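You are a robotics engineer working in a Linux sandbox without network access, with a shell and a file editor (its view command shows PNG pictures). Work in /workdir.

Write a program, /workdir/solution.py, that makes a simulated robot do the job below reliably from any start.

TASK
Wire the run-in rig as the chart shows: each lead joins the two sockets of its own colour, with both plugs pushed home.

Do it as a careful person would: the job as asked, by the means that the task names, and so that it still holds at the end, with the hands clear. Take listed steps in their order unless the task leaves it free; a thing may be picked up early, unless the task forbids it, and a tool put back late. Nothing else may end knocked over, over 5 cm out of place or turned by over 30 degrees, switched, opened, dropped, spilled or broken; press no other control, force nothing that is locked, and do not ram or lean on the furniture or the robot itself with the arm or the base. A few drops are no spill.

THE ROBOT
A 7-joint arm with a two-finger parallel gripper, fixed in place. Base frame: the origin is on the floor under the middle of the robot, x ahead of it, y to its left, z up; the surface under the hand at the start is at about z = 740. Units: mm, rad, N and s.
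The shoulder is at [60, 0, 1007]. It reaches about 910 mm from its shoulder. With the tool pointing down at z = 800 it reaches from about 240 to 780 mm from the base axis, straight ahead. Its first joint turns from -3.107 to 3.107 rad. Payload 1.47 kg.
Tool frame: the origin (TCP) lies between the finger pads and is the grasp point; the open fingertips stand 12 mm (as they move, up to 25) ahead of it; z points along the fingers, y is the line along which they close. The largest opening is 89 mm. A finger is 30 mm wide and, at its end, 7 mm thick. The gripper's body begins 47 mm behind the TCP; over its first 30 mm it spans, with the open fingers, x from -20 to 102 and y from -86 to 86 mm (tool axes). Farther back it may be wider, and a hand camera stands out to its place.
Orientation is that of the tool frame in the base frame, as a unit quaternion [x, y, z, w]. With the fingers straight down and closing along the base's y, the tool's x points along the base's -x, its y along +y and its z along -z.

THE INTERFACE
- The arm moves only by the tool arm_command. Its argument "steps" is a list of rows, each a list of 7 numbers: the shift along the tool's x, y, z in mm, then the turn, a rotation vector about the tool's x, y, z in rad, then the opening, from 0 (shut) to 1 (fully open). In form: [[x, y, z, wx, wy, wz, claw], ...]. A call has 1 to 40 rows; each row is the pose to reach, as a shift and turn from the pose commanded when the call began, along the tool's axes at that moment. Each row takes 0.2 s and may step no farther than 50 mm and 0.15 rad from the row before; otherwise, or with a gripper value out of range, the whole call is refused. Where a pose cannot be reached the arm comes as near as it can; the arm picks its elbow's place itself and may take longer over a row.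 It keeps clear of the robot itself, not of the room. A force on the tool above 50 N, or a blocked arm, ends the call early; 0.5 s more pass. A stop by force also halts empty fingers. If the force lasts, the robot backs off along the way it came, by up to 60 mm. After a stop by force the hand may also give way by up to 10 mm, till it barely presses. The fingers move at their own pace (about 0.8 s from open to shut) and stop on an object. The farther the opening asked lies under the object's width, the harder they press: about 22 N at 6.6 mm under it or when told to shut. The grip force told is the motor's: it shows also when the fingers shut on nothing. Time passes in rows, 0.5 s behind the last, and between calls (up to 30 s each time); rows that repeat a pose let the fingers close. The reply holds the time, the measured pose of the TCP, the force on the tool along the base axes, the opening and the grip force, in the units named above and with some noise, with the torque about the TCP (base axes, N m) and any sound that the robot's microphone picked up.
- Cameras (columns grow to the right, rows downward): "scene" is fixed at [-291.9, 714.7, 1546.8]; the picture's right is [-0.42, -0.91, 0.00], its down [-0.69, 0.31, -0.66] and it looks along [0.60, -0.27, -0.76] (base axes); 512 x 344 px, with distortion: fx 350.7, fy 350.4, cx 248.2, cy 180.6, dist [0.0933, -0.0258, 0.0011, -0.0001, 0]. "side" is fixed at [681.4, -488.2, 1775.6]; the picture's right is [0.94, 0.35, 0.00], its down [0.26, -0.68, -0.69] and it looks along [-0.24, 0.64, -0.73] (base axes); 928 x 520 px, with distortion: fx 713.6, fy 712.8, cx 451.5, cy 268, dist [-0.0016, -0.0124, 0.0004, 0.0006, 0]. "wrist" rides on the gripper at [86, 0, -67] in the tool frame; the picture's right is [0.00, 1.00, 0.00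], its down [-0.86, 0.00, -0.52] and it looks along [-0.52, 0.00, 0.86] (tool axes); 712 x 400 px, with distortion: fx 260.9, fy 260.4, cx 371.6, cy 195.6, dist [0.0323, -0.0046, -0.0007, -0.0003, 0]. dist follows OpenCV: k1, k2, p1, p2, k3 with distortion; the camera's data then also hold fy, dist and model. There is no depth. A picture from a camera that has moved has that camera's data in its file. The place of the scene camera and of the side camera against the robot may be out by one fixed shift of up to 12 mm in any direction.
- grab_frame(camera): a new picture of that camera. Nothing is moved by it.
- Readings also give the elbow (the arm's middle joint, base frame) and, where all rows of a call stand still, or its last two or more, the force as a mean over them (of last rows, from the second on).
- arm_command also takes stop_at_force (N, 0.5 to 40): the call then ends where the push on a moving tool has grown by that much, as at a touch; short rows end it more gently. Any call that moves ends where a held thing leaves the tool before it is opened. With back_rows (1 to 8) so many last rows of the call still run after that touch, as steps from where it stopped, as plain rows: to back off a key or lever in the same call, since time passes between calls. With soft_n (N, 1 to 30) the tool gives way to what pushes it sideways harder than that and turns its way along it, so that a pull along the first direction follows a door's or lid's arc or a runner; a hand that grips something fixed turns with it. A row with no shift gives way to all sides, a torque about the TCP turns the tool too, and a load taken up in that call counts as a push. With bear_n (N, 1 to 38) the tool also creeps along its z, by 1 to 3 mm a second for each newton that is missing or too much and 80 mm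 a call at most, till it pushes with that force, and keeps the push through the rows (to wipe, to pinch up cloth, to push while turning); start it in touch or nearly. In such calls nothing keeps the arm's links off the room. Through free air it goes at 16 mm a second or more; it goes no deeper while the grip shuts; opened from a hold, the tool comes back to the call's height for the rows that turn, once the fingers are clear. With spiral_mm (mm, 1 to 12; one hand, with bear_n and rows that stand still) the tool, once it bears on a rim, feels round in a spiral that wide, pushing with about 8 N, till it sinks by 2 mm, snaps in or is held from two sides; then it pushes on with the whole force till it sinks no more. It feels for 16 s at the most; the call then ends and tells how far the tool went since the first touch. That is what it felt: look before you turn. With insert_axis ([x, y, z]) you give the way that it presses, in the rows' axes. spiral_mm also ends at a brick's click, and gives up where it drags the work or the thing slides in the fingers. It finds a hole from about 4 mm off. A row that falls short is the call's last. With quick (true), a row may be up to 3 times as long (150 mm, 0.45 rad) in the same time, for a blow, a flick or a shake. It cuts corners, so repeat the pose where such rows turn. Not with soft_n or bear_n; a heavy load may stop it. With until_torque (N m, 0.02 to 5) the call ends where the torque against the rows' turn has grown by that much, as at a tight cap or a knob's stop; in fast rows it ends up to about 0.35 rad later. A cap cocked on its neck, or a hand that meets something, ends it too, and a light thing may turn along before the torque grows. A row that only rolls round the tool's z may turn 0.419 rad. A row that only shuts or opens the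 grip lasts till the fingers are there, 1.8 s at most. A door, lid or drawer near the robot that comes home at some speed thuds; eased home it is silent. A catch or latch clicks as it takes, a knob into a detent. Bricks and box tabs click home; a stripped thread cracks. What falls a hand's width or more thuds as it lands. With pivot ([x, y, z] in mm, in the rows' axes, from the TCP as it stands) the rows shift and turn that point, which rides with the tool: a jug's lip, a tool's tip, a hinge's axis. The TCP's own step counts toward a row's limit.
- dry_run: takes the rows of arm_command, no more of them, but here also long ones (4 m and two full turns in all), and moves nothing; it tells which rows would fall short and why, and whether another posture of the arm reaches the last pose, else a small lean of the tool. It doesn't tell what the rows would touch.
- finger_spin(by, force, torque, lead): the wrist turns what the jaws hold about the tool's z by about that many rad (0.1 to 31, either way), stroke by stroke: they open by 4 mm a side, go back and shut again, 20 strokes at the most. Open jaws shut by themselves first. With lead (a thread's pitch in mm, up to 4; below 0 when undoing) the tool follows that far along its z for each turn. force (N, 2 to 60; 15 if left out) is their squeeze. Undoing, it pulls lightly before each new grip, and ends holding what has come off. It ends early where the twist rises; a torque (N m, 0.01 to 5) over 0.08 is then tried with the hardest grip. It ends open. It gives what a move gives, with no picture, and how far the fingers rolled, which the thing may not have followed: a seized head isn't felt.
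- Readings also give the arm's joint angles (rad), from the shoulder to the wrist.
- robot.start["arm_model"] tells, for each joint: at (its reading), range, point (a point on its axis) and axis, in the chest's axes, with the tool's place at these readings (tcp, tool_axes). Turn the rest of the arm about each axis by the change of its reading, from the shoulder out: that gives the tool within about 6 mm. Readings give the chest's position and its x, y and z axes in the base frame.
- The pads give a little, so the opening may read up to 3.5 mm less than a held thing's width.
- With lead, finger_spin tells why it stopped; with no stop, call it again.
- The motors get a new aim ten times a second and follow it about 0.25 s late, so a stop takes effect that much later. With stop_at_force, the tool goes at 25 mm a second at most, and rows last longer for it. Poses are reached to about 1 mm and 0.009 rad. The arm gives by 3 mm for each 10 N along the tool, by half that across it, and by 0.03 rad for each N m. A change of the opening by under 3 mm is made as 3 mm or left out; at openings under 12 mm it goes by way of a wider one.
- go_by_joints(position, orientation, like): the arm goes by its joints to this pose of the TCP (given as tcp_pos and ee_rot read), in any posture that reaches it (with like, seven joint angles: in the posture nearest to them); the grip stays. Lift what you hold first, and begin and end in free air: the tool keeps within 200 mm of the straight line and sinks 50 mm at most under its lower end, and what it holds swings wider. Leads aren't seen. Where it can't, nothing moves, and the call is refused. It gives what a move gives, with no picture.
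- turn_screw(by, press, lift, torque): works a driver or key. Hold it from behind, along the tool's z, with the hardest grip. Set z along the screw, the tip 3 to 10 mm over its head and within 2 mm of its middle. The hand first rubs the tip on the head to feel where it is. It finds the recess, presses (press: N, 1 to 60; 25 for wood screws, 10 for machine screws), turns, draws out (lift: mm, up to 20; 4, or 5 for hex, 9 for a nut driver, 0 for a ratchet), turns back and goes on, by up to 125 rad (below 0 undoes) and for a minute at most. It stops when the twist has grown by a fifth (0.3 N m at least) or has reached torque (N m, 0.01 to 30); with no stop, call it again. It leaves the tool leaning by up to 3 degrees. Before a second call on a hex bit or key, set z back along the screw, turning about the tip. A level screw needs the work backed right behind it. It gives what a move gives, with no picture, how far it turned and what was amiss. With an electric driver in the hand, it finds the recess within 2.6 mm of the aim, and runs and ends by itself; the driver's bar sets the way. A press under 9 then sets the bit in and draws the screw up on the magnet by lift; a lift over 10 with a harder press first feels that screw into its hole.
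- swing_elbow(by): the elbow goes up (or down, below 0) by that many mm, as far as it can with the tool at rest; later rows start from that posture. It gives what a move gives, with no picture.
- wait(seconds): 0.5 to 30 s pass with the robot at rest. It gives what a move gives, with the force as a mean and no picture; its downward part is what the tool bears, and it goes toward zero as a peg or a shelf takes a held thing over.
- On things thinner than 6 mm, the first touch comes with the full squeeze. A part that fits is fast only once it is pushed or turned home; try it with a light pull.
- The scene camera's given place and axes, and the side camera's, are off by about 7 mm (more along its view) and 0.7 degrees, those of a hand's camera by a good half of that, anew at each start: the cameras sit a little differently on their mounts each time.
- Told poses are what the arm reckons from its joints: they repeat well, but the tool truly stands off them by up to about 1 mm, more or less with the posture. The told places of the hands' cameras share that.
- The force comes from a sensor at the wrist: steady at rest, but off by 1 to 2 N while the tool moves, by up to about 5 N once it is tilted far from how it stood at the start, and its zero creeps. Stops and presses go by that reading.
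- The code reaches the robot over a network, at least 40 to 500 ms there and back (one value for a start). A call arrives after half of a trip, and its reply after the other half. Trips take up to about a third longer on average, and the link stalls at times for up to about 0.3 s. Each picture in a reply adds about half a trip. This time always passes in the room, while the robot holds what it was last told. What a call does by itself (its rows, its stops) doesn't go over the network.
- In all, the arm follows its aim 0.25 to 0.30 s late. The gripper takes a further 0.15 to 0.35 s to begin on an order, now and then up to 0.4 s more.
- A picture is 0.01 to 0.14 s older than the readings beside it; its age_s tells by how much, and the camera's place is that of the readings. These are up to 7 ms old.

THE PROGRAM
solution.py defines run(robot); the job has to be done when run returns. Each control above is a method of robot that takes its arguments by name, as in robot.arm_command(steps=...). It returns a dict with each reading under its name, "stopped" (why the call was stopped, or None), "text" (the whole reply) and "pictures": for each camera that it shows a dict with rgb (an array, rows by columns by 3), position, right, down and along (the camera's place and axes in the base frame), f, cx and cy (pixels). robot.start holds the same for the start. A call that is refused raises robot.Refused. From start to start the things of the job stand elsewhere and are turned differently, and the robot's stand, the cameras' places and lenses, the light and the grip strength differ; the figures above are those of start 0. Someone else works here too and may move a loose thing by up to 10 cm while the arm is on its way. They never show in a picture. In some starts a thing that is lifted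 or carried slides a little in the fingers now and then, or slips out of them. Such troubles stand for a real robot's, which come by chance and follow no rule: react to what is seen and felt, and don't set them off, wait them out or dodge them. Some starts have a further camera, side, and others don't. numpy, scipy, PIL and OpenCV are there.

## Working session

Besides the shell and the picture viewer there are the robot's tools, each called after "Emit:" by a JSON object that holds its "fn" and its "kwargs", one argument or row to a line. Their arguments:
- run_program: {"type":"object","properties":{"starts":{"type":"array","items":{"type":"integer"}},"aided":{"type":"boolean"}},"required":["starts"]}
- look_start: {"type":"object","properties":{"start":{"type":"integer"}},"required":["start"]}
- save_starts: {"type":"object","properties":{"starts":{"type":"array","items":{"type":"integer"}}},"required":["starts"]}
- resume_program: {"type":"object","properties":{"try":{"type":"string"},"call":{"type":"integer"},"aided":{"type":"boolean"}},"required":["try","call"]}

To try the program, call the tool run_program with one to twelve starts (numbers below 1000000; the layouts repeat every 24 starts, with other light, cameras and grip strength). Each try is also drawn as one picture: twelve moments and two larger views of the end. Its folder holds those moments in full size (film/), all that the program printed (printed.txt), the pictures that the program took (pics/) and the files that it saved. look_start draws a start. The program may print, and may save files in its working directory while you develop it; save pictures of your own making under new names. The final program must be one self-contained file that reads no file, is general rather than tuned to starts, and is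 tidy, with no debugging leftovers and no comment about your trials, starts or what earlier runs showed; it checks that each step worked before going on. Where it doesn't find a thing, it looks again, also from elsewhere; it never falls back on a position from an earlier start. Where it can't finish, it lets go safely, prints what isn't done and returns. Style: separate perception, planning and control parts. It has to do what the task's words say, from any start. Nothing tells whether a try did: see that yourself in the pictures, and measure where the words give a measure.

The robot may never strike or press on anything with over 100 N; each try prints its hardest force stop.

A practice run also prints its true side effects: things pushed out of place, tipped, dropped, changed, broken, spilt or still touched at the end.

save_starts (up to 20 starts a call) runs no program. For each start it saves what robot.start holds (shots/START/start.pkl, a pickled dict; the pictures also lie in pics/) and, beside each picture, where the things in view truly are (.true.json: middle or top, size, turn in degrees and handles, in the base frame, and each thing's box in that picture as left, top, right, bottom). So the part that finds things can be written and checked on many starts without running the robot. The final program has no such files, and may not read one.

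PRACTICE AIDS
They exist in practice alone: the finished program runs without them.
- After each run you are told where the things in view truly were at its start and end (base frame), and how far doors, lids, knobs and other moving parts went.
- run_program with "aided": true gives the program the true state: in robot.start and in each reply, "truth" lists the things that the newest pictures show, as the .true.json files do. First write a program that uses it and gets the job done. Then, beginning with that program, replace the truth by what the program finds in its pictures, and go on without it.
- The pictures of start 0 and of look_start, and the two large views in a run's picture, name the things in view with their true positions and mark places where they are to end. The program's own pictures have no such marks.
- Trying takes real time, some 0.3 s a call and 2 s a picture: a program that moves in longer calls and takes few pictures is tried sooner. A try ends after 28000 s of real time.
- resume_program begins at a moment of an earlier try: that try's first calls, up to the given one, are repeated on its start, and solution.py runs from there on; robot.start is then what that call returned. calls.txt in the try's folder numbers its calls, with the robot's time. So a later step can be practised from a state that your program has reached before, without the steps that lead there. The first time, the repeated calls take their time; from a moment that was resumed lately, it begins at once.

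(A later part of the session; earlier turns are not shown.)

```bash
cd /workdir && cat parts/p0_head.py; cat parts/p9_dev.py
```

```text
"""Wires the run-in rig: every lead is plugged into the two sockets of its own colour.

Perception  finds the socket row, calibrates the hand camera on it and fits a plug model to pictures.
Planning    chooses the next plug, its socket, a free grip and a posture of the arm.
Control     picks, carries, lines up, pushes home and checks each plug.
Units are mm, rad and N; places are in the base frame unless a name says otherwise.
"""
import functools
import itertools

import cv2
import numpy as np
from scipy import ndimage
from scipy.optimize import least_squares
from scipy.spatial import cKDTree
from scipy.spatial.transform import Rotation

UP = np.array([0.0, 0.0, 1.0])
COLOURS = ("red", "black", "yellow", "green", "blue")
NOMINAL_BENCH_Z = 740.0

# The rig in its own frame: x into the socket face, y to the left, z up from the bench.
SOCKETS = (("red", 241), ("black", 204), ("red", 126), ("black", 89), ("yellow", -9),
           ("green", -46), ("blue", -83), ("yellow", -167), ("green", -204), ("blue", -241))
SOCKET_HEIGHT = 46.2
DISC_RADIUS = 10.5
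RIG_BOXES = (((0, 72), (-266, 312), (0, 60)),
             ((69, 240), (-270, 314), (0, 128)),
             ((85, 240), (-262, -145), (0, 182)),
             ((220, 450), (-240, 240), (0, 270)))

# A plug in its own frame: x along the pin, from the middle of its length.
PIN_TIP, BODY_FRONT, BODY_REAR, BOOT_END = 30.0, 12.0, -18.0, -30.0
BODY_HALF, PIN_RADIUS, CORD_RADIUS = 6.5, 2.0, 2.2
PIN_LENGTH = PIN_TIP - BODY_FRONT
CORD_LENGTH = 290.0

MAX_OPENING = 88.8


# ======================================================================== geometry

def unit(v):
    return np.asarray(v, float) / np.linalg.norm(v)


def turn(rotvec):
    return cv2.Rodrigues(np.array(rotvec, float))[0]


def rotvec_of(matrix):
    return Rotation.from_matrix(matrix).as_rotvec()


def level(heading):
    return np.array([np.cos(heading), np.sin(heading), 0.0])


def heading_of(v):
    return float(np.arctan2(v[1], v[0]))


def wrap(angle):
    return (angle + np.pi) % (2 * np.pi) - np.pi


def grid(*values):
    return np.stack(np.meshgrid(*values, indexing="ij"), -1).reshape(-1, len(values)).astype(float)


def corners(box):
    return grid(*box)


def box_distance(points, box):
    """Distance of points from an axis-parallel box; negative inside it."""
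    low, high = np.array(box, float).T
    excess = np.maximum(low - points, points - high)
    return np.linalg.norm(np.maximum(excess, 0), axis=-1) + np.minimum(excess.max(-1), 0)


class Pose:
    """A frame: its origin p and its axes as the columns of R."""

    def __init__(self, p, R):
        self.p, self.R = np.array(p, float), np.array(R, float)

    @classmethod
    def lying(cls, p, heading):
        return cls(p, turn(heading * UP))

    @property
    def heading(self):
        return heading_of(self.R[:, 0])

    def __mul__(self, other):
        return Pose(self.p + self.R @ other.p, self.R @ other.R)

    def inverse(self):
        return Pose(-self.R.T @ self.p, self.R.T)

    def to_base(self, points):
        return np.asarray(points, float) @ self.R.T + self.p

    def to_local(self, points):
        return (np.asarray(points, float) - self.p) @ self.R

    def shifted(self, shift):
        return Pose(self.p + shift, self.R)

    def at_height(self, z):
        return Pose([self.p[0], self.p[1], z], self.R)

    def nudged(self, step):
        """Moved by a shift and a rotation vector in its own axes."""
        return self * Pose(step[:3], turn(step[3:6]))

    def step_to(self, other):
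        """The shift and rotation vector, in its own axes, that lead to another pose."""
        return np.r_[self.to_local(other.p), rotvec_of(self.R.T @ other.R)]

    def near(self, other, distance, angle):
        step = self.step_to(other)
        return np.linalg.norm(step[:3]) < distance and np.linalg.norm(step[3:]) < angle


def tool_pose(p, heading, lean=0.0, roll=0.0):
    """The hand pointing down with its camera looking along heading; lean tips the fingers that way."""
    forward = level(heading)
    axes = np.column_stack([-forward, np.cross(UP, forward), -UP])
    return Pose(p, axes @ turn([0, -lean, 0]) @ turn([roll, 0, 0]))


def finger_reach(opening):
    """How far the fingertips stand ahead of the TCP."""
    return float(np.interp(opening, [0, 26, 44, 66, 89], [25.6, 25.4, 23.8, 19.5, 12.0]))


def hand_boxes(opening):
    """Boxes in the tool frame that enclose the hand, the two fingertips first."""
    half, tip = opening / 2, finger_reach(opening)
    steps = ((15.3, 7.5, 0, 21), (16, 12.5, 21, 39), (18, 22, 39, 50), (20, 28, 50, 60), (20, 36, 60, 75))
    fingers = [((-x, x), tuple(sorted((side * half, side * (half + y)))), (tip - far, tip - near))
               for x, y, near, far in steps for side in (-1, 1)]
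    return fingers + [((-20, 34), (-58, 58), (-77, -50)), ((-65, 45), (-62, 62), (-220, -77)),
                      ((66, 102), (-18, 18), (-95, -47))]




# ---- development wrapper (not part of the final program)
import pickle, time, traceback
np.set_printoptions(precision=1, suppress=True, linewidth=200)
LIMIT = 2000
_LOG = []
_T = [0.0]
_W = [None]
_F = []
_J = [None]
def say(*a):
    if not _F: _F.append(open('trace.txt', 'w'))
    print('%6.1f' % _T[0], *a, flush=True, file=_F[0])
class Setback(Exception):
    def __init__(s, text):
        super().__init__(text); say('SETBACK', text)
class Recorder:
    def __init__(s, robot):
        s.r, s.start, s.Refused = robot, robot.start, robot.Refused
        _LOG.append(('start', None, dict(robot.start, pictures={k: dict(p, rgb=None) for k, p in robot.start['pictures'].items()}))); s.n = 0; s.truth = robot.start.get('truth')
    def __getattr__(s, name):
        def call(**kw):
            if _T[0] - s.start['t'] > LIMIT: raise TimeoutError('watchdog')
            try: r = getattr(s.r, name)(**kw)
            except s.Refused as e:
                _LOG.append((name, kw, str(e))); say('REFUSED', name, e); raise
            _T[0] = r.get('t', _T[0])
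            q = dict(r)
            if q.get('pictures'):
                s.n += 1
                q['pictures'] = {k: dict(p, rgb=None) for k, p in q['pictures'].items()}
                say('   picture', s.n, 'call', len(_LOG))
            _LOG.append((name, kw, q))
            if r.get('stopped'): say('   STOP call', len(_LOG) - 1, ('force' if 'as much as was asked' in r['stopped'] else r['stopped'][:150]), r.get('contact_force'), r.get('opening'))
            if name == 'go_by_joints': say('   by joints', r['joint angles'])
            if name == 'swing_elbow': say('   ELBOW', _J[0], r['joint angles'])
            elif 'out of reach' in r['text']: say('   SHORT call', len(_LOG) - 1)
            _J[0] = r.get('joint angles', _J[0])
            for k in r:
                if 'sound' in k or 'heard' in k: say('   SOUND', r[k])
            return r
        return call
def _loc(p):
    rig = _W[0].bench.rig
    return '%s h%.0f' % (rig.frame.to_local(p.p), np.degrees(wrap(p.heading - rig.heading)))
def _hook(owner, name, after):
    f = owner[name] if isinstance(owner, dict) else getattr(owner, name)
    def g(*a, **k):
        r = f(*a, **k); after(r, *a, **k); return r
    if isinstance(owner, dict): owner[name] = g
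    else: setattr(owner, name, g)
G = globals()
_hook(G, 'calibrate', lambda r, *a: say('calibrate', r[1][:3], np.degrees(r[1][3:]), r[0].frame.p, r[2], round(r[3], 2)))
_hook(Bench, 'update', lambda r, b, *a: say('   loose', ' | '.join('%s%s %s %.2f' % ('*' * (p in r), p.colour[:3], _loc(p.pose), p.trust) for p in b.loose if p in r), '; kept', len(b.loose) - len(r)))
_hook(Planner, 'next_move', lambda r, *a: say('MOVE', r and (r[0].colour, _loc(r[0].pose), '%.2f' % r[0].trust, r[1]), sorted({u[:3] + '>' + l[:3] for u, l, _ in a[0].bench.crossings if {u, l} <= set(a[0].bench.open_colours())})))
_hook(Planner, 'plan_pick', lambda r, *a: say('   pick', r and (r.grip.part, 'set %.0f' % np.linalg.norm((r.grip.centre - r.grip.spot.p)[:2]), r.grip.opening, r.grip.gap, 'lean %.0f' % np.degrees(np.arccos(-r.tool.R[2, 2])), 'direct' if r.direct else 'STAGE', 'back' * r.grip.backwards, '%.1f %.1f %.1f' % (r.grip.crowding, r.grip.cost, r.cost), str(r.posture[[2, 6]]))))
_hook(Planner, 'plan_set_down', lambda r, pl, c, t, held, *a: say('   set down', r and _loc(r * held)))
_hook(Wiring, 'grasp', lambda r, w, *a: say('   grasp', r.p))
_hook(G, 'find_pin', lambda r, *a: r is None and say('   NO PIN'))
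_hook(G, 'refine_hold', lambda r, v, c, h: say('   pin', r and (h.to_local(r.to_base([PIN_TIP, 0, 0])) - [PIN_TIP, 0, 0]), r and 'pitch %.1f' % -np.degrees(h.step_to(r)[4])))
_hook(Arm, 'grip', lambda r, a, *o: say('   shut', a.opening, r, 'force', _LOG[-1][2]['grasp_force']))
_hook(G, 'shows_body', lambda r, *a: r or say('   NO BODY'))
_hook(Arm, 'feel_for_hole', lambda r, *a: say('   SPIRAL'))
_hook(G, 'find_hole', lambda r, v, g, rig: say('   hole', None if r is None else rig.frame.R.T @ (r - g)))
_hook(Wiring, 'depth_of', lambda r, w, held, hole: say('   depth', w.bench.rig.frame.R.T @ ((w.arm.pose * held).to_base([PIN_TIP, 0, 0]) - hole), 'F', w.bench.rig.frame.R.T @ w.arm.force))
_hook(G, 'seat_gap', lambda r, v, rig, k: say('   gap', k, r if r is None else round(r, 1)))
_hook(Wiring, 'search', lambda r, w, c: say('search', c, r))
_hook(Planner, 'grips_in_space', lambda r, pl, c, leads: say('TUG', c, {k: len(v) for k, v in leads.items()}, [(_loc(g.spot), g.backwards, round(g.cost, 1), round(g.crowding, 1)) for g in r[:3]]))
_hook(Planner, 'blocker_of', lambda r, pl, plug: r is None or say('IN THE WAY', plug.colour, _loc(plug.pose), r))
_hook(Wiring, 'unplug', lambda r, w, k, held: say('UNPLUGGED', k, r))
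def run(robot):
    t0 = time.time(); rec = Recorder(robot)
    try:
        _W[0] = Wiring(rec); undone = _W[0].do()
        print("Not done: " + "; ".join(undone) if undone else "All ten plugs are home.")
    except Exception:
        print(traceback.format_exc())
    finally:
        pickle.dump(_LOG, open('log.pkl', 'wb'))
    say('real', round(time.time() - t0), 'pictures', rec.n)
```

```bash
cd /workdir && sed -n 1,380p parts/p1_see.py
```

```text
# ======================================================================== perception

BLUR_GROWTH = 0.8        # by so much the bright tip of a pin reaches too far in a picture
HOME_GAP = 0.9           # the gap that the body's rounded edge leaves at a plug that is home
VOXEL = 2.5


def read(image, pixels):
    """Bilinear values of an image at an array of pixel positions."""
    u = np.clip(pixels[..., 0], 0, image.shape[1] - 1.001)
    v = np.clip(pixels[..., 1], 0, image.shape[0] - 1.001)
    i, j = v.astype(int), u.astype(int)
    a, b = v - i, u - j
    if image.ndim == 3:
        a, b = a[..., None], b[..., None]
    upper = image[i, j] * (1 - b) + image[i, j + 1] * b
    lower = image[i + 1, j] * (1 - b) + image[i + 1, j + 1] * b
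    return upper * (1 - a) + lower * a


def ramp(value, zero, one):
    return np.clip((value - zero) / (one - zero), 0, 1)


class View:
    """A picture of the hand camera, with the tool's pose and opening when it was taken."""

    def __init__(self, picture, tool, opening, mount):
        self.rgb = np.asarray(picture["rgb"], np.float32)
        self.shape = self.rgb.shape[:2]
        self.focal = np.array([picture["f"], picture.get("fy", picture["f"])], float)
        self.centre = np.array([picture["cx"], picture["cy"]], float)
        self.matrix = np.r_[np.c_[np.diag(self.focal), self.centre], [UP]]
        self.dist = np.array(picture.get("dist", np.zeros(5)), float)
        pixels = np.indices(self.shape, np.float32)[::-1].reshape(2, -1, 1).transpose(1, 2, 0).copy()
        self.undistorted = cv2.undistortPoints(pixels, self.matrix, self.dist, P=self.matrix).reshape(*self.shape, 2)
        axes = np.array([picture["right"], picture["down"], picture["along"]], float).T
        self.told = Pose(picture["position"], Rotation.from_matrix(axes).as_matrix())
        self.tool, self.opening = tool, opening
        self.set_mount(mount)

    def set_mount(self, mount):
        """Corrects the told place of the camera by a shift and turn in its own axes."""
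        self.camera = self.told.nudged(mount)

    def project(self, points):
        local = self.camera.to_local(points)
        flat = np.clip(local[..., :2] / np.maximum(local[..., 2:], 1e-3), -2.2, 2.2)
        x, y = flat[..., 0], flat[..., 1]
        k1, k2, p1, p2, k3 = self.dist
        r2 = np.minimum(x * x + y * y, 4.0)
        gain = 1 + r2 * (k1 + r2 * (k2 + r2 * k3))
        u = x * gain + 2 * p1 * x * y + p2 * (r2 + 2 * x * x)
        v = y * gain + p1 * (r2 + 2 * y * y) + 2 * p2 * x * y
        return np.stack([u, v], -1) * self.focal + self.centre

    def on_plane(self, pixels, point, normal=UP):
        pixels = np.asarray(pixels, float)
        flat = cv2.undistortPoints(pixels.reshape(-1, 1, 2), self.matrix, self.dist)[:, 0]
        rays = np.c_[flat, np.ones(len(flat))] @ self.camera.R.T
        reach = (np.asarray(point) - self.camera.p) @ normal / (rays @ normal + 1e-12)
        reach = np.where(reach > 0, np.minimum(reach, 1e4), 1e4)
        return (self.camera.p + rays * reach[:, None]).reshape(pixels.shape[:-1] + (3,))

    def pixel_size(self, points):
        return self.camera.to_local(points)[..., 2] / self.focal[0]

    def shows(self, points, margin=0.0):
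        pixels = self.project(points)
        limit = np.array(self.shape[::-1]) - 1 - margin
        return np.all((pixels >= margin) & (pixels <= limit), -1) & (self.pixel_size(points) > 0)

    def sample(self, points, image=None):
        return read(self.rgb if image is None else image, self.project(points))

    def cover(self, frame, boxes):
        """Mask of the pixels covered by boxes given in a frame."""
        mask = np.zeros(self.shape, np.uint8)
        for box in boxes:
            lines = [np.linspace(a, b, 17) for a, b in itertools.combinations(corners(box), 2)]
            local = self.camera.to_local(frame.to_base(np.concatenate(lines)))
            local = local[local[:, 2] > 8]
            if len(local) > 2:
                pixels = local[:, :2] / local[:, 2:] * self.focal + self.centre
                cv2.fillConvexPoly(mask, cv2.convexHull(np.round(8 * pixels).astype(np.int32)), 1, shift=3)
        return cv2.remap(mask, self.undistorted, None, cv2.INTER_NEAREST, borderMode=cv2.BORDER_REPLICATE) > 0

    def segment(self, bench_colour):
        """Per pixel: how much it looks like each lead colour, and whether the hand hides it.

        The crisp maps, for outlines on the bench, leave broad shadows out of black.
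        """
        r, g, b = np.moveaxis((cv2.GaussianBlur(self.rgb, (0, 0), 0.5) + 4) / (bench_colour + 4), -1, 0)
        maps = {"red": ramp((r - g - np.maximum(g - b, 0)) / r, 0.10, 0.42),
                "green": ramp((g - r - np.maximum(b - g, 0)) / g, 0.10, 0.40),
                "blue": ramp((b - np.maximum(r, g)) / b, 0.17, 0.40),
                "yellow": ramp((np.minimum(r, g) - b) / g, 0.12, 0.42)}
        coloured = ramp(np.max(list(maps.values()), 0), 0.1, 0.5)
        shadows = np.clip(ndimage.grey_closing(ndimage.gaussian_filter(r, 2), 61), 0.75, 1)
        self.maps, self.crisp = (dict(maps, black=ramp((1.5 * r - 0.5 * b) / light, 0.60, 0.40) * (1 - coloured))
                                 for light in (1, shadows))
        self.bench_colour = bench_colour
        self.hidden = self.cover(self.tool, hand_boxes(self.opening)[:-1])


def bench_colour_in(view, rig=None):
    """The bench's colour in this light: in front of the rig or, lacking that, the commonest warm tone."""
    if rig is None:
        pixels = view.rgb[::3, ::3].reshape(-1, 3) + 1
        warmth = np.log(pixels[:, 0] / pixels[:, 2])
        warm = pixels[(warmth > 0.12) & (warmth < 0.6) & (pixels[:, 1] > 0.5 * np.percentile(pixels[:, 1], 95))]
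        return np.median(warm if len(warm) > 200 else pixels, 0)
    ahead, left = np.meshgrid(np.arange(-200, -40, 5.0), np.arange(-300, 300, 5.0))
    points = rig.frame.to_base(np.stack([ahead, left, 0 * ahead], -1).reshape(-1, 3))
    return np.median(view.sample(points[view.shows(points)]), 0)


class Rig:
    """The rig's frame and the centres of its socket holes."""

    def __init__(self, holes):
        self.holes = np.array(holes, float)
        offsets = np.array([offset for _, offset in SOCKETS], float)
        left, middle = np.polyfit(offsets, self.holes, 1)
        self.frame = Pose.lying(middle - SOCKET_HEIGHT * UP, heading_of(left) - np.pi / 2)
        self.heading, self.bench_z = self.frame.heading, self.frame.p[2]
        self.inward, self.left = self.frame.R[:, 0], self.frame.R[:, 1]

    def sockets_of(self, colour):
        return [k for k, (name, _) in enumerate(SOCKETS) if name == colour]

    def seat(self, socket):
        """The pose of a plug that is pushed home in a socket."""
        return Pose(self.holes[socket] - BODY_FRONT * self.inward, self.frame.R)

    def clearance(self, points):
        local = self.frame.to_local(points)
        return np.min([box_distance(local, box) for box in RIG_BOXES], 0)


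def round_spots(view):
    """Colour and place, at socket height, of every small round patch of colour."""
    spots = []
    for colour in COLOURS:
        mask = ndimage.binary_fill_holes(view.maps[colour] > 0.5).astype(np.uint8)
        count, labels, stats, middles = cv2.connectedComponentsWithStats(mask)
        for k in range(1, count):
            area = stats[k, cv2.CC_STAT_AREA]
            if not 10 < area < 1500:
                continue
            rows, columns = np.nonzero(labels == k)
            ellipse = 4 * np.pi * np.sqrt(max(np.linalg.det(np.cov(columns, rows)), 1e-3))
            place = view.on_plane(middles[k], (NOMINAL_BENCH_Z + SOCKET_HEIGHT) * UP)
            if area > 0.85 * ellipse and area * view.pixel_size(place) ** 2 < 700:
                spots.append((colour, place))
    return spots


def find_rig(view):
    """Matches the row of sockets to the round patches in a picture; None if it is not there."""
    spots = round_spots(view)
    if len(spots) < 4:
        return None
    places = np.array([place for _, place in spots])
    offsets = np.array([offset for _, offset in SOCKETS], float)
    alike = np.array([[colour == name for name, _ in SOCKETS] for colour, _ in spots])
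    best, best_score = None, 3.2
    for (i, a), (j, b) in itertools.combinations(zip(*np.nonzero(alike)), 2):
        if i == j or abs(offsets[a] - offsets[b]) < 70:
            continue
        left = (places[i] - places[j]) / (offsets[a] - offsets[b])
        holes = places[i] + np.outer(offsets - offsets[a], left)
        if abs(np.linalg.norm(left) - 1) > 0.08 or np.cross(left, UP) @ (holes[4] - view.camera.p) < 20:
            continue
        misses = np.where(alike, np.linalg.norm(places[:, None] - holes, axis=-1), np.inf).min(0)
        score = np.sum(ramp(misses, 12, 4))
        if score > best_score:
            best, best_score = holes, score
    return None if best is None else Rig(best)


def fit_disc(view, centre, rig, angles):
    """Fits a circle to the rim of a socket's disc along spokes at these angles.

    Returns its centre and whether the rim is there all along.
    """
    spokes = np.outer(np.cos(angles), rig.left) + np.outer(np.sin(angles), UP)
    circle = np.c_[np.cos(angles), np.sin(angles), np.ones_like(angles)]
    radii = np.arange(7.5, 14.1, 0.25)
    for _ in range(3):
        profile = view.sample(centre + spokes[:, None] * radii[:, None])
        disc, face = np.median(profile[:, :4], (0, 1)), np.median(profile[:, -4:], (0, 1))
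        share = (profile - face) @ (disc - face) / max(np.sum((disc - face) ** 2), 1.0)
        edge = radii[0] - 0.125 + 0.25 * np.clip(share, 0, 1).sum(1)
        fit = least_squares(lambda x: circle @ x - edge, [0, 0, DISC_RADIUS], loss="cauchy", f_scale=0.3)
        centre = centre + fit.x[0] * rig.left + fit.x[1] * UP
    return centre, np.mean(np.abs(fit.fun) < 0.7) > 0.85 and abs(fit.x[2] - DISC_RADIUS) < 1.0


def find_disc(view, colour, guess, rig, search):
    """The centre of a socket's disc near a guess, in the plane of the face; None if it is not seen whole."""
    ticks = np.arange(-search - 16, search + 16.1, 0.5)
    across, up = np.meshgrid(ticks, ticks)
    patch = view.sample(guess + across[..., None] * rig.left + up[..., None] * UP, view.maps[colour])
    radius = np.hypot(*np.meshgrid(np.arange(-16, 16.1, 0.5), np.arange(-16, 16.1, 0.5)))
    inner, outer = (radius > 4) & (radius < 9.5), (radius > 11.5) & (radius < 15)
    pattern = inner / inner.sum() - outer / outer.sum()
    match = cv2.matchTemplate(patch.astype(np.float32), pattern.astype(np.float32), cv2.TM_CCORR)
    _, contrast, _, (column, row) = cv2.minMaxLoc(match)
    centre = guess + (column * 0.5 - search) * rig.left + (row * 0.5 - search) * UP
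    if contrast < 0.35 or not view.shows(centre, 14 / view.pixel_size(centre)):
        return None
    centre, whole = fit_disc(view, centre, rig, np.linspace(0, 2 * np.pi, 48, endpoint=False))
    return centre if whole else None


def find_hole(view, guess, rig):
    """The centre of a socket's hole, as the point about which the middle of its disc is symmetric."""
    across, up = grid(np.arange(-4.5, 4.6, 0.5), np.arange(-4.5, 4.6, 0.5)).T
    offsets = (np.outer(across, rig.left) + np.outer(up, UP))[np.hypot(across, up) < 4.6]

    def asymmetry(shift):
        centre = guess + shift[0] * rig.left + shift[1] * UP
        patch = view.sample(centre + offsets)
        return (patch - patch[::-1]).ravel() / (2 * np.sqrt(patch.size * patch.var(0).mean()) + 1e-6)

    starts = itertools.product(np.arange(-3.5, 3.6, 0.5), repeat=2)
    fit = least_squares(asymmetry, min(starts, key=lambda shift: np.sum(asymmetry(shift) ** 2)), max_nfev=15)
    if np.linalg.norm(fit.fun) > 0.45 or np.abs(fit.x).max() > 4:
        return None
    return guess + fit.x[0] * rig.left + fit.x[1] * UP


def calibrate(views, rig, mount, search):
    """Adjusts the camera's mount and the sockets' places to the discs in several views.

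    Returns the rig, the mount, the number of discs used in each view and the remaining error in pixels.
    """
    seen = []
    for n, view in enumerate(views):
        view.set_mount(mount)
        for k, (colour, _) in enumerate(SOCKETS):
            centre = find_disc(view, colour, rig.holes[k], rig, search) if view.shows(rig.holes[k]) else None
            if centre is not None:
                seen.append((n, k, view.project(centre)))
    counts = [sum(n == m for m, _, _ in seen) for n in range(len(views))]
    if len(seen) < 4:
        return rig, mount, counts, np.inf
    layout = np.array([[0, offset, SOCKET_HEIGHT] for _, offset in SOCKETS], float)
    which, sockets, pixels = (np.array(column) for column in zip(*seen))

    def holes_for(x):
        return Pose.lying(x[6:9], x[9]).to_base(layout + x[10:].reshape(-1, 3))

    def errors(x):
        for view in views:
            view.set_mount(x[:6])
        shown = np.array([view.project(holes_for(x)) for view in views])
        return np.r_[(shown[which, sockets] - pixels).ravel() / 0.3, x[:3] / 6, x[3:6] / 0.01,
                     (x[8] - NOMINAL_BENCH_Z) / 2, x[10:] / 0.4]

    start = np.r_[mount, rig.frame.p, rig.heading, np.zeros(layout.size)]
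    scale = np.r_[np.ones(3), np.full(3, 0.004), np.ones(3), 0.004, np.ones(layout.size)]
    x = least_squares(errors, start, loss="soft_l1", f_scale=1.5, x_scale=scale).x
    error = 0.3 * np.median(np.abs(errors(x)[:pixels.size]))
    return Rig(holes_for(x)), x[:6], counts, error


def plug_parts():
    """Points whose hulls are a plug's body, its boot with the first bit of cord, and its pin."""
    def ring(x, radius):
        angles = np.linspace(0, 2 * np.pi, 12, endpoint=False)
        return np.c_[np.full(12, x), radius * np.cos(angles), radius * np.sin(angles)]

    def block(inset):
        x, y, z = inset - [0, BODY_HALF, BODY_HALF]
        return corners(((BODY_REAR + x, BODY_FRONT - x), (y, -y), (z, -z)))

    body = np.concatenate([block(0.6 * (1 - np.eye(3)[k])) for k in range(3)])
    boot = np.concatenate([ring(BODY_REAR, 4.7), ring(BOOT_END, 3.1)])
    pin = np.concatenate([ring(BODY_FRONT, PIN_RADIUS), ring(PIN_TIP - 0.8, PIN_RADIUS), ring(PIN_TIP, 1.3)])
    cord = np.concatenate([ring(BOOT_END, CORD_RADIUS), ring(BOOT_END - 12, CORD_RADIUS)])
    return body, boot, cord, pin


PLUG_PARTS = plug_parts()


def outline_distances(view, pose, pixels):
    """Signed pixel distances from the outline of a plug's coloured part and of its pin."""
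    distances = []
    for part in PLUG_PARTS:
        points = view.project(pose.to_base(part))
        hull = points[cv2.convexHull(points.astype(np.float32), returnPoints=False)[:, 0]]
        sides = np.roll(hull, -1, 0) - hull
        normals = np.c_[sides[:, 1], -sides[:, 0]] / (np.linalg.norm(sides, axis=1, keepdims=True) + 1e-9)
        distances.append((pixels @ normals.T - np.sum(normals * hull, 1)).max(-1))
    return np.min(distances[:3], 0), distances[3]


def pixels_around(view, pose, margin):
    """The grid of pixels that holds a plug's outline and a margin; it may reach out of the picture."""
    points = view.project(pose.to_base(np.concatenate(PLUG_PARTS)))
    low, high = np.floor(points.min(0) - margin).astype(int), np.ceil(points.max(0) + margin).astype(int)
    return np.stack(np.meshgrid(np.arange(low[0], high[0] + 1), np.arange(low[1], high[1] + 1)), -1)


def evidence_at(view, colour, pixels, ignore):
    """At whole pixels: the share of the lead's colour, the share of brass, and how far the pixel counts."""
    rows, columns = np.clip(pixels[..., 1], 0, view.shape[0] - 1), np.clip(pixels[..., 0], 0, view.shape[1] - 1)
    others = [view.maps[name][rows, columns] for name in COLOURS if name not in (colour, "black", "yellow")]
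    weight = (1 - ramp(np.max(others, 0), 0.2, 0.6)) * ~ignore[rows, columns]
    weight = weight * (rows == pixels[..., 1]) * (columns == pixels[..., 0])
    return view.crisp[colour][rows, columns], view.maps["yellow"][rows, columns], weight


def behind_boot(view, pose, pixels):
    """Whether pixels lie farther back than the first bit of cord, where its course is unknown."""
    end, middle = view.project(pose.to_base([[BOOT_END - 5, 0, 0], [0, 0, 0]]))
    return (pixels - end) @ (middle - end) < 0


def fit_plug(sights, colour, pose, spread, rounds=3):
    """Fits a plug's outline to (view, ignored pixels) pairs; spread is the doubt in its six freedoms.

    Returns the pose and a score from 0 to 1.
    """
    spread = np.asarray(spread, float)
    scale = np.array([1, 1, 1, 0.05, 0.03, 0.03, 0.3])
    x = np.zeros(7)
    for blur in np.linspace(1.4, 0.6, rounds):
        samples = []
        for view, ignore in sights:
            now = pose.nudged(x)
            pixels = pixels_around(view, now, 5).reshape(-1, 2)
            body, pin = outline_distances(view, now, pixels)
            own, brass, weight = evidence_at(view, colour, pixels, ignore)
            keep = (np.abs(np.minimum(body, pin)) < 3.5 * blur + 1) & (weight > 0) & ~behind_boot(view, now, pixels)
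            if colour != "yellow":
                near_pin = pin < 3.5 * blur + 1
                own, weight = np.maximum(own, brass * near_pin), weight * np.where(near_pin, 1, 1 - brass)
            samples.append((view, pixels[keep], own[keep], weight[keep]))

        def errors(x):
            terms = []
            for view, pixels, own, weight in samples:
                distance = np.minimum(*outline_distances(view, pose.nudged(x), pixels)) - x[6]
                terms.append((0.5 - 0.5 * np.tanh(distance / (1.4 * blur)) - own) * weight)
            return np.concatenate(terms + [0.6 * x[:6] / spread, [0.6 * x[6] / 0.4]])

        x = least_squares(errors, x, x_scale=scale, max_nfev=8, xtol=1e-3, ftol=1e-3).x
    pose = pose.nudged(x)
    return pose, min(plug_score(view, colour, pose, ignore) for view, ignore in sights)


def plug_score(view, colour, pose, ignore):
    """How well a plug at this pose explains the picture: filled outline, free rim, a brass pin that ends."""
    pixels = pixels_around(view, pose, 6).reshape(-1, 2)
    body, pin = outline_distances(view, pose, pixels)
    own, brass, weight = evidence_at(view, colour, pixels, ignore)
    weight = weight * ~behind_boot(view, pose, pixels)
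    outside = np.minimum(body, pin)
    inside, rim, on_pin = body < -0.7, (outside > 1.0) & (outside < 4), (pin < -0.3) & (body > 1.0)
    if weight[inside].sum() < 0.45 * max(inside.sum(), 10):
        return 0.0

    def mean(values, where, otherwise):
        return (values[where] @ weight[where] + 2 * otherwise) / (weight[where].sum() + 2)

    def seen_at(x, image):
        points = pose.to_base([[x, y, 0] for y in np.arange(-6, 6.1)])
        return np.max(view.sample(points, image) * (view.sample(points, ignore) < 0.1) * view.shows(points))

    filled = max(mean(own, inside, 0) - mean(own, rim, 0.3), 0)
    has_pin = ramp(mean(brass, on_pin, 0.25), 0.05, 0.45)
    runs_on = min(seen_at(PIN_TIP + gap, view.maps[colour]) for gap in (7, 12, 17))
    return float(filled * (0.5 + 0.5 * has_pin) * (1 - 0.3 * runs_on))


def match_plug(view, colour, poses, ignore, reach):
```

```bash
cd /workdir && sed -n 380,720p parts/p1_see.py
```

```text
def match_plug(view, colour, poses, ignore, reach):
    """Of several trial poses, the one and the pixel shift (up to reach) that suit the picture best."""
    best = (-np.inf, None, None)
    for pose in poses:
        pixels = pixels_around(view, pose, 4)
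        body, pin = outline_distances(view, pose, pixels)
        outside = np.minimum(body, pin)
        rim = (outside > 0.7) & (outside < 3.5) & ~behind_boot(view, pose, pixels)
        on_pin = (pin < 0) & (body > 0)
        low, high = pixels[0, 0] - reach, pixels[-1, -1] + reach
        area = np.stack(np.meshgrid(np.arange(low[0], high[0] + 1), np.arange(low[1], high[1] + 1)), -1)
        own, brass, weight = evidence_at(view, colour, area, ignore)
        terms = (((own - 0.5) * weight, (body < 0) * 1.0 - rim), ((brass - 0.4) * weight, 2.0 * on_pin))
        match = sum(cv2.matchTemplate(image.astype(np.float32), mask.astype(np.float32), cv2.TM_CCORR)
                    for image, mask in terms) / np.sum((body < 0) | rim)
        _, score, _, corner = cv2.minMaxLoc(match)
        if score > best[0]:
            best = (score, pose, np.array(corner) - reach)
    return best[1], best[2]


class Plug:
    """A loose plug as last seen, with the course of its cord; its trust fades when it may have moved."""

    def __init__(self, colour, pose, score, view, ignore):
        self.colour, self.pose, self.trust, self.view, self.disturbed = colour, pose, score, view, False
        self.pixel_size = float(np.linalg.norm(pose.p - view.camera.p) / view.focal[0])
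        margin = 0.7 + 2 * self.pixel_size
        body, pin = (np.array([-1, 1]) * (half + margin) for half in (BODY_HALF, PIN_RADIUS))
        self.not_others = ignore | view.cover(pose, [((BODY_FRONT, PIN_TIP + 2), pin, pin)])
        self.not_own = ignore | view.cover(pose, [((BOOT_END, PIN_TIP + 2), body, body)])
        self.cord = trace_cord(view, colour, pose, ignore)

    def cords_at(self, points, colours):
        """From 0 to 1: whether its picture shows a cord of one of these colours at any of the points."""
        view = self.view
        own = leads_at(view, points, {self.colour} & colours) * (view.sample(points, self.not_own) < 0.1)
        other = leads_at(view, points, colours - {self.colour}) * (view.sample(points, self.not_others) < 0.1)
        return float(ramp(np.sort(np.maximum(own, other) * view.shows(points))[-3], 0.4, 0.8))

    def covered_by(self, colour):
        """The places where the lead of this colour lies over the plug or the cord behind it."""
        boot = self.pose.nudged([BOOT_END, 0, -2, 0, 0, 0])
        lines = [self.pose.to_base(grid(np.arange(BOOT_END, BODY_FRONT), [0], [2]))]
        lines += [pose.to_base(grid(np.arange(-13, 1), [0], [0])) for pose in [boot] + self.cord]
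        return [line.mean(0) for line in lines if self.cords_at(line, {colour}) > 0.5]

    def under_loop(self, colours, sides=(-4, 0, 4), heights=(9,)):
        """Whether its picture, taken in line with it, shows a lead of one of these colours hanging over its body."""
        over = self.pose.to_base(grid(np.arange(-24, 9, 2), sides, heights))
        return abs(self.pose.to_local(self.view.camera.p)[1]) < 25 and self.cords_at(over, colours) > 0.5


def trace_cord(view, colour, plug, ignore):
    """Poses, 10 mm apart, where the cord behind a lying plug shows; short hidden stretches are bridged."""
    own = view.maps[colour] * ~ignore
    image = np.maximum(own, 0.6 * np.max([ignore] + list(view.maps.values()), 0))
    pose = Pose.lying(plug.p - 3 * UP, plug.heading).nudged([BOOT_END, 0, 0, 0, 0, 0])
    poses, hidden = [], 0
    for _ in range(16):
        headings = pose.heading + np.radians(np.arange(-32, 33, 4))
        rays = np.array([pose.p - np.outer(np.arange(4, 17, 3), level(heading)) for heading in headings])
        support = (view.sample(rays, image) * view.shows(rays)).mean(1)
        if support.max() < 0.5 or hidden > 3:
            break
        heading = np.average(headings, weights=ramp(support, 0.8 * support.max(), support.max()))
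        pose = Pose.lying(pose.p - 10 * level(heading), heading)
        if view.sample(pose.to_base(grid([0], (-1.5, 0, 1.5), [0])), own).max() > 0.5:
            poses.append(pose)
        else:
            hidden += 1
    return poses


LYING_SPREAD = (10, 10, 0.7, 0.08, 0.03, 0.5)


def beyond_bench_work(view, rig, seated):
    """Mask of the pixels where no loose plug can show: the hand, the rig and the plugs in their sockets."""
    mask = view.hidden | view.cover(rig.frame, [((x[0] + 1.5, x[1]), y, z) for x, y, z in RIG_BOXES])
    for socket in seated:
        mask |= view.cover(rig.seat(socket), [((BOOT_END, BODY_FRONT), (-9, 9), (-9, 9))])
    return mask


def best_plug_at(view, colour, place, ignore, headings):
    """Pose and score of a plug that lies with its body near a place and points in one of these headings."""
    trials = [Pose.lying(place + 3 * level(heading), heading) for heading in headings]
    pose, shift = match_plug(view, colour, trials, ignore, int(16 / view.pixel_size(place)) + 1)
    pose = Pose(view.on_plane(view.project(pose.p) + shift, place), pose.R)
    return fit_plug([(view, ignore)], colour, pose, LYING_SPREAD)


def find_plugs(view, rig, colours, ignore):
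    """The loose plugs of these colours that a view shows."""
    plugs, plane = [], (rig.bench_z + BODY_HALF) * UP
    for colour in colours:
        thickness = cv2.distanceTransform(((view.crisp[colour] > 0.5) & ~ignore).astype(np.uint8), cv2.DIST_L2, 5)
        rows, columns = np.nonzero((thickness > 1.9) & (thickness >= ndimage.maximum_filter(thickness, 9)))
        if not len(rows):
            continue
        places = view.on_plane(np.c_[columns, rows], plane)
        local = rig.frame.to_local(places)
        size = view.pixel_size(places)
        half_width = (thickness[rows, columns] - 0.5) * size
        likely = ((half_width > 3.8) & (half_width < 16) & (size < 2.2) & (rig.clearance(places) > 0)
                  & (local[:, 0] > -340) & (local[:, 0] < 160) & (np.abs(local[:, 1]) < 620))
        tried = []
        for k in sorted(np.nonzero(likely)[0], key=lambda k: abs(half_width[k] - 7)):
            if len(tried) >= 8 or any(np.linalg.norm(places[k] - other) < 20 for other in tried):
                continue
            tried.append(places[k])
            pose, score = best_plug_at(view, colour, places[k], ignore, np.radians(np.arange(0, 360, 12)))
            if 0.3 < score < 0.9 or colour == "yellow":
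                turned = best_plug_at(view, colour, places[k], ignore, pose.heading + np.radians([168, 180, 192]))
                pose, score = max((pose, score), turned, key=lambda fit: fit[1])
            twin = any(p.colour == colour and np.linalg.norm(p.pose.p - pose.p) < 12 for p in plugs)
            whole = view.shows(pose.to_base([[PIN_TIP, 0, 0], [BOOT_END, 0, 0]]), 3).all()
            if score > 0.5 and whole and not twin:
                plugs.append(Plug(colour, pose, score, view, ignore))
    return plugs


def carve(views, rig):
    """For each colour, the points over the bench at which views from many places agree on a lead."""
    floor = rig.frame.to_base(grid(np.arange(-240, 60, VOXEL), np.arange(-500, 500, VOXEL), [0]))
    floor = floor[rig.clearance(floor) > 4]
    points = np.concatenate([floor + height * UP for height in np.arange(VOXEL, 100, VOXEL)])
    votes = np.zeros((len(points), len(COLOURS) + 1), np.int8)
    for view in views:
        labels = np.argmax([view.maps[colour] for colour in COLOURS] + [np.full(view.shape, 0.25)], 0)
        telling = ~view.hidden & ~(view.cover(rig.frame, RIG_BOXES) & (labels == COLOURS.index("black")))
        seen = np.nonzero(view.shows(points))[0]
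        columns, rows = np.round(view.project(points[seen])).astype(int).T
        votes[seen, labels[rows, columns]] += telling[rows, columns]
        points, votes = points[votes[:, -1] < 3], votes[votes[:, -1] < 3]
    enough = np.maximum(3 + 3 * votes[:, -1], 0.6 * votes.sum(1))
    leads = {}
    for k, colour in enumerate(COLOURS):
        found = points[votes[:, k] >= enough]
        bulk = neighbours_within(found, 25)
        leads[colour] = found[(bulk > 15) & (bulk < 1500)]
    return leads


def neighbours_within(points, radius):
    return cKDTree(points).query_ball_point(points, radius, return_length=True)


def loose_end(points):
    """Of a lead given as points: the middle of its thickest part, and poses along the lead that head that way.

    With each pose comes how clearly the lead runs level and straight there, from 0 to 1.
    """
    tree = cKDTree(points)

    def around(place, radius):
        return points[tree.query_ball_point(place, radius)]

    end = points[np.argmax(neighbours_within(points, 14))]
    tip = end + 30 * unit(end - around(end, 70).mean(0) + 0.1 * UP)
    pieces = []
    for k in np.unique(np.round(points / 12), axis=0, return_index=True)[1]:
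        middle = around(around(points[k], 12).mean(0), 12).mean(0)
        offsets = around(middle, 24)[:, :2] - middle[:2]
        (across, along), axes = np.linalg.eigh(offsets.T @ offsets / len(offsets) + np.eye(2))
        heading = heading_of(axes[:, 1]) + np.pi * (axes[:, 1] @ (tip - middle)[:2] < 0)
        pieces.append((Pose.lying(middle, heading), 1 - np.sqrt(across / along)))
    return end, pieces


def shows_body(view, colour, plug):
    """Whether the top of a plug's body shows where a plug of this colour is thought to be."""
    top = plug.to_base(grid(np.arange(-15, -4), (-3, 0, 3), [BODY_HALF]))
    return view.sample(top, view.maps[colour]).mean() > 0.35


def shows_cord(view, colour, spot):
    """Whether a narrow cord of this colour runs along a spot on the bench."""
    points = spot.to_base(grid((-10, 0, 10), np.arange(-7, 8), [CORD_RADIUS]))
    widths = np.sum(view.sample(points, view.maps[colour]).reshape(3, -1) > 0.5, 1)
    return widths.min() > 0 and np.median(widths) < 12


def find_pin(view, plug):
    """Where the visible part of a held plug's pin begins and ends, along the axis of its supposed pose, or None."""
    along, across = np.arange(BODY_FRONT - 4, PIN_TIP + 14, 0.2), np.arange(-7, 7.01, 0.2)
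    r, g, b = (view.sample(plug.to_base(grid(along, across, [0]))) / view.bench_colour).T
    brass = (r + 0.5 * g - 1.5 * b).reshape(len(along), len(across))
    offsets = np.arange(-2, 2.01, 0.1)
    middles = ramp(np.abs(across - offsets[:, None]), 2.0, 1.0)
    flanks = [ramp(np.abs(across - offsets[:, None] - side), 1.0, 0.5) for side in (-4, 4)]
    middle, *sides = (brass @ (mask / mask.sum(1, keepdims=True)).T for mask in [middles] + flanks)
    contrast = middle - np.maximum(*sides)
    column = np.argmax(np.maximum(contrast[along > BODY_FRONT + 6], 0).sum(0))
    profile = ndimage.uniform_filter1d(contrast[:, column], 5)
    peak = np.argmax(ndimage.uniform_filter1d(profile, 35))
    labels, _ = ndimage.label(profile > 0.5 * profile[peak])
    shown = along[labels == labels[peak]]
    return None if profile[peak] < 0.08 or shown[-1] > along[-3] else shown[[0, -1]]


def refine_hold(view, colour, held):
    """The pose in the tool frame that explains where a held plug's pin shows; None if the plug sits badly.

    The fingers centre the plug, so it can only have slid, risen or pitched about them.
    Its colour may show at the rear end alone, as the fingers shade the middle.
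    """
    plug = view.tool * held
    if not any(shows_body(view, colour, plug.shifted(-back * plug.R[:, 0])) for back in (0, 8)):
        return None
    camera, pivot = plug.to_local(view.camera.p), held.inverse().p[0]
    ahead, above = np.array([BODY_FRONT, PIN_TIP]), np.array([BODY_HALF, 0])
    slopes = (ahead - camera[0]) / (camera[2] - above)
    expected = ahead + above * slopes + [0, PIN_RADIUS * (np.hypot(1, slopes[1]) - 1) + BLUR_GROWTH]
    if expected[0] > PIN_TIP - 4:
        return held
    seen = find_pin(view, plug)
    if seen is None:
        return None
    effects = np.c_[np.ones(2), slopes, slopes * (ahead - pivot) - above]
    gain = effects * np.square([1.2, 0.7, 0.04])
    slide, rise, pitch = gain.T @ np.linalg.solve(gain @ effects.T + 0.25 * np.eye(2), seen - expected)
    if abs(pitch) > 0.22 or abs(slide) > 6:
        return None
    return held.nudged([slide, 0, rise - pivot * pitch, 0, -pitch, 0])


def seat_gap(view, rig, socket):
    """How far the plug in a socket stands out from home, by the ends of its top; None if no plug shows there."""
    colour, seat = SOCKETS[socket][0], rig.seat(socket)
    if not shows_body(view, colour, seat):
        return None
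    centre, _ = fit_disc(view, rig.holes[socket], rig, np.radians(np.r_[-42:43:6, 138:223:6]))
    if np.linalg.norm(centre - rig.holes[socket]) < 6:
        seat = seat.shifted(centre - rig.holes[socket])
    gaps = np.arange(-2, PIN_LENGTH - 2, 0.1)

    def brightening(x):
        """How fast the picture grows brighter towards the cord, at each gap behind this place on the plug."""
        colours = view.sample(seat.to_base(grid(x - gaps, np.arange(-4, 4.1), [BODY_HALF]))).reshape(len(gaps), -1, 3)
        return np.median(ndimage.gaussian_filter1d(np.log(colours.max(-1) + 5), 8, 0, order=1, mode="nearest"), 1)

    front = brightening(BODY_FRONT)
    near = np.abs(gaps - gaps[np.argmax(front - brightening(BODY_REAR - 1))]) < 1
    return gaps[near][np.argmax(front[near])] - HOME_GAP


class Bench:
    """What is known of the rig and the leads.

    crossings holds the upper lead's colour, the lower one's and the place; phantoms the places where a closer look
    found no plug; under_loops those where the loop of a seated lead hangs over a plug.
    """

    def __init__(self):
        self.rig, self.mount, self.colour = None, np.zeros(6), None
        self.seated, self.loose, self.views = set(), [], []
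        self.crossings, self.phantoms, self.under_loops = [], [], []

    def view_of(self, picture, tool, opening):
        view = View(picture, tool, opening, self.mount)
        view.segment(bench_colour_in(view) if self.colour is None else self.colour)
        return view

    def open_sockets(self, colour):
        return [k for k, (name, _) in enumerate(SOCKETS) if name == colour and k not in self.seated]

    def loose_of(self, colour):
        return [plug for plug in self.loose if plug.colour == colour]

    def anchors(self, colour):
        """Where the cord of a lead leaves its seated plugs."""
        return [self.rig.seat(k).to_base([BOOT_END, 0, 0]) for k in self.seated if SOCKETS[k][0] == colour]

    def open_colours(self):
        return [colour for colour in COLOURS if self.open_sockets(colour)]

    def seated_colours(self):
        return {SOCKETS[k][0] for k in self.seated}

    def unseen_colours(self):
        """The colours with a loose plug that has not been seen at all, or not since its lead was moved."""
        return [colour for colour in COLOURS
                if sum(not plug.disturbed for plug in self.loose_of(colour)) < len(self.open_sockets(colour))]

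    def update(self, view, colours=COLOURS):
        """Merges the loose plugs of a view into the known ones and returns those just seen."""
        colours = [colour for colour in colours if self.open_sockets(colour)]
        ignore = beyond_bench_work(view, self.rig, self.seated)
        self.views = [(view, ignore)] + self.views[:7]
        found = [plug for plug in find_plugs(view, self.rig, colours, ignore)
                 if all(np.linalg.norm(plug.pose.p - end) < CORD_LENGTH + 50 for end in self.anchors(plug.colour))]
        for new in found:
            new.trust *= 0.7 ** sum(np.linalg.norm(new.pose.p - place) < 15 for place in self.phantoms)
            others = set(COLOURS) - {new.colour}
            self.crossings += [(upper, new.colour, place) for upper in others for place in new.covered_by(upper)]
            if new.under_loop(others & self.seated_colours()):
                self.under_loops.append(new.pose.p)
        for colour in colours:
            plugs = [new for new in found if new.colour == colour]
            for old in self.loose_of(colour):
                self.loose.remove(old)
                same = [new for new in plugs if np.linalg.norm(new.pose.p - old.pose.p) < 25]
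                ends = old.pose.to_base([[PIN_TIP, 0, 0], [0, 0, 0], [BOOT_END, 0, 0]])
                in_sight = view.shows(ends, 5).all() and view.sample(ends, ignore).max() < 0.1
                sharp = np.linalg.norm(old.pose.p - view.camera.p) / view.focal[0] < max(1.3 * old.pixel_size, 0.9)
                if same and (sharp or old.disturbed or same[0].trust > old.trust):
                    continue
                old.trust *= 0.6 if in_sight and sharp else 1.0
                plugs = [plug for plug in plugs if plug not in same] + [old]
            plugs = sorted((plug for plug in plugs if plug.trust > 0.3), key=lambda plug: -plug.trust)
            self.loose += plugs[:len(self.open_sockets(colour))]
        return [plug for plug in found if plug in self.loose]

    def forget(self, plug):
        if plug in self.loose:
            self.loose.remove(plug)

    def disturb(self, colour, place):
        """Notes that a lead is taken up at a place: it leaves the crossings near by, and its other plug may shift."""
        self.crossings = [(upper, lower, other) for upper, lower, other in self.crossings
                          if colour not in (upper, lower) or np.linalg.norm(other - place) > 120]
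        for plug in self.loose_of(colour):
            plug.trust, plug.disturbed = 0.75 * plug.trust, True

    def clutter(self, points, own_colour):
        """For points on the bench: how much the newest view of each shows another lead or the bench's edge."""
        values = np.full(points.shape[:-1], np.nan)
        for view, ignore in self.views:
            fresh = np.isnan(values) & view.shows(points) & (view.sample(points, ignore) < 0.1)
            values[fresh] = leads_at(view, points[fresh], set(COLOURS) - {own_colour})
        return np.nan_to_num(values, nan=0.2)


def leads_at(view, points, colours):
    """How much a view shows any of these colours at points."""
    pixels = view.project(points)
    return np.max([np.zeros(len(points))] + [read(view.maps[colour], pixels) for colour in colours], 0)
```

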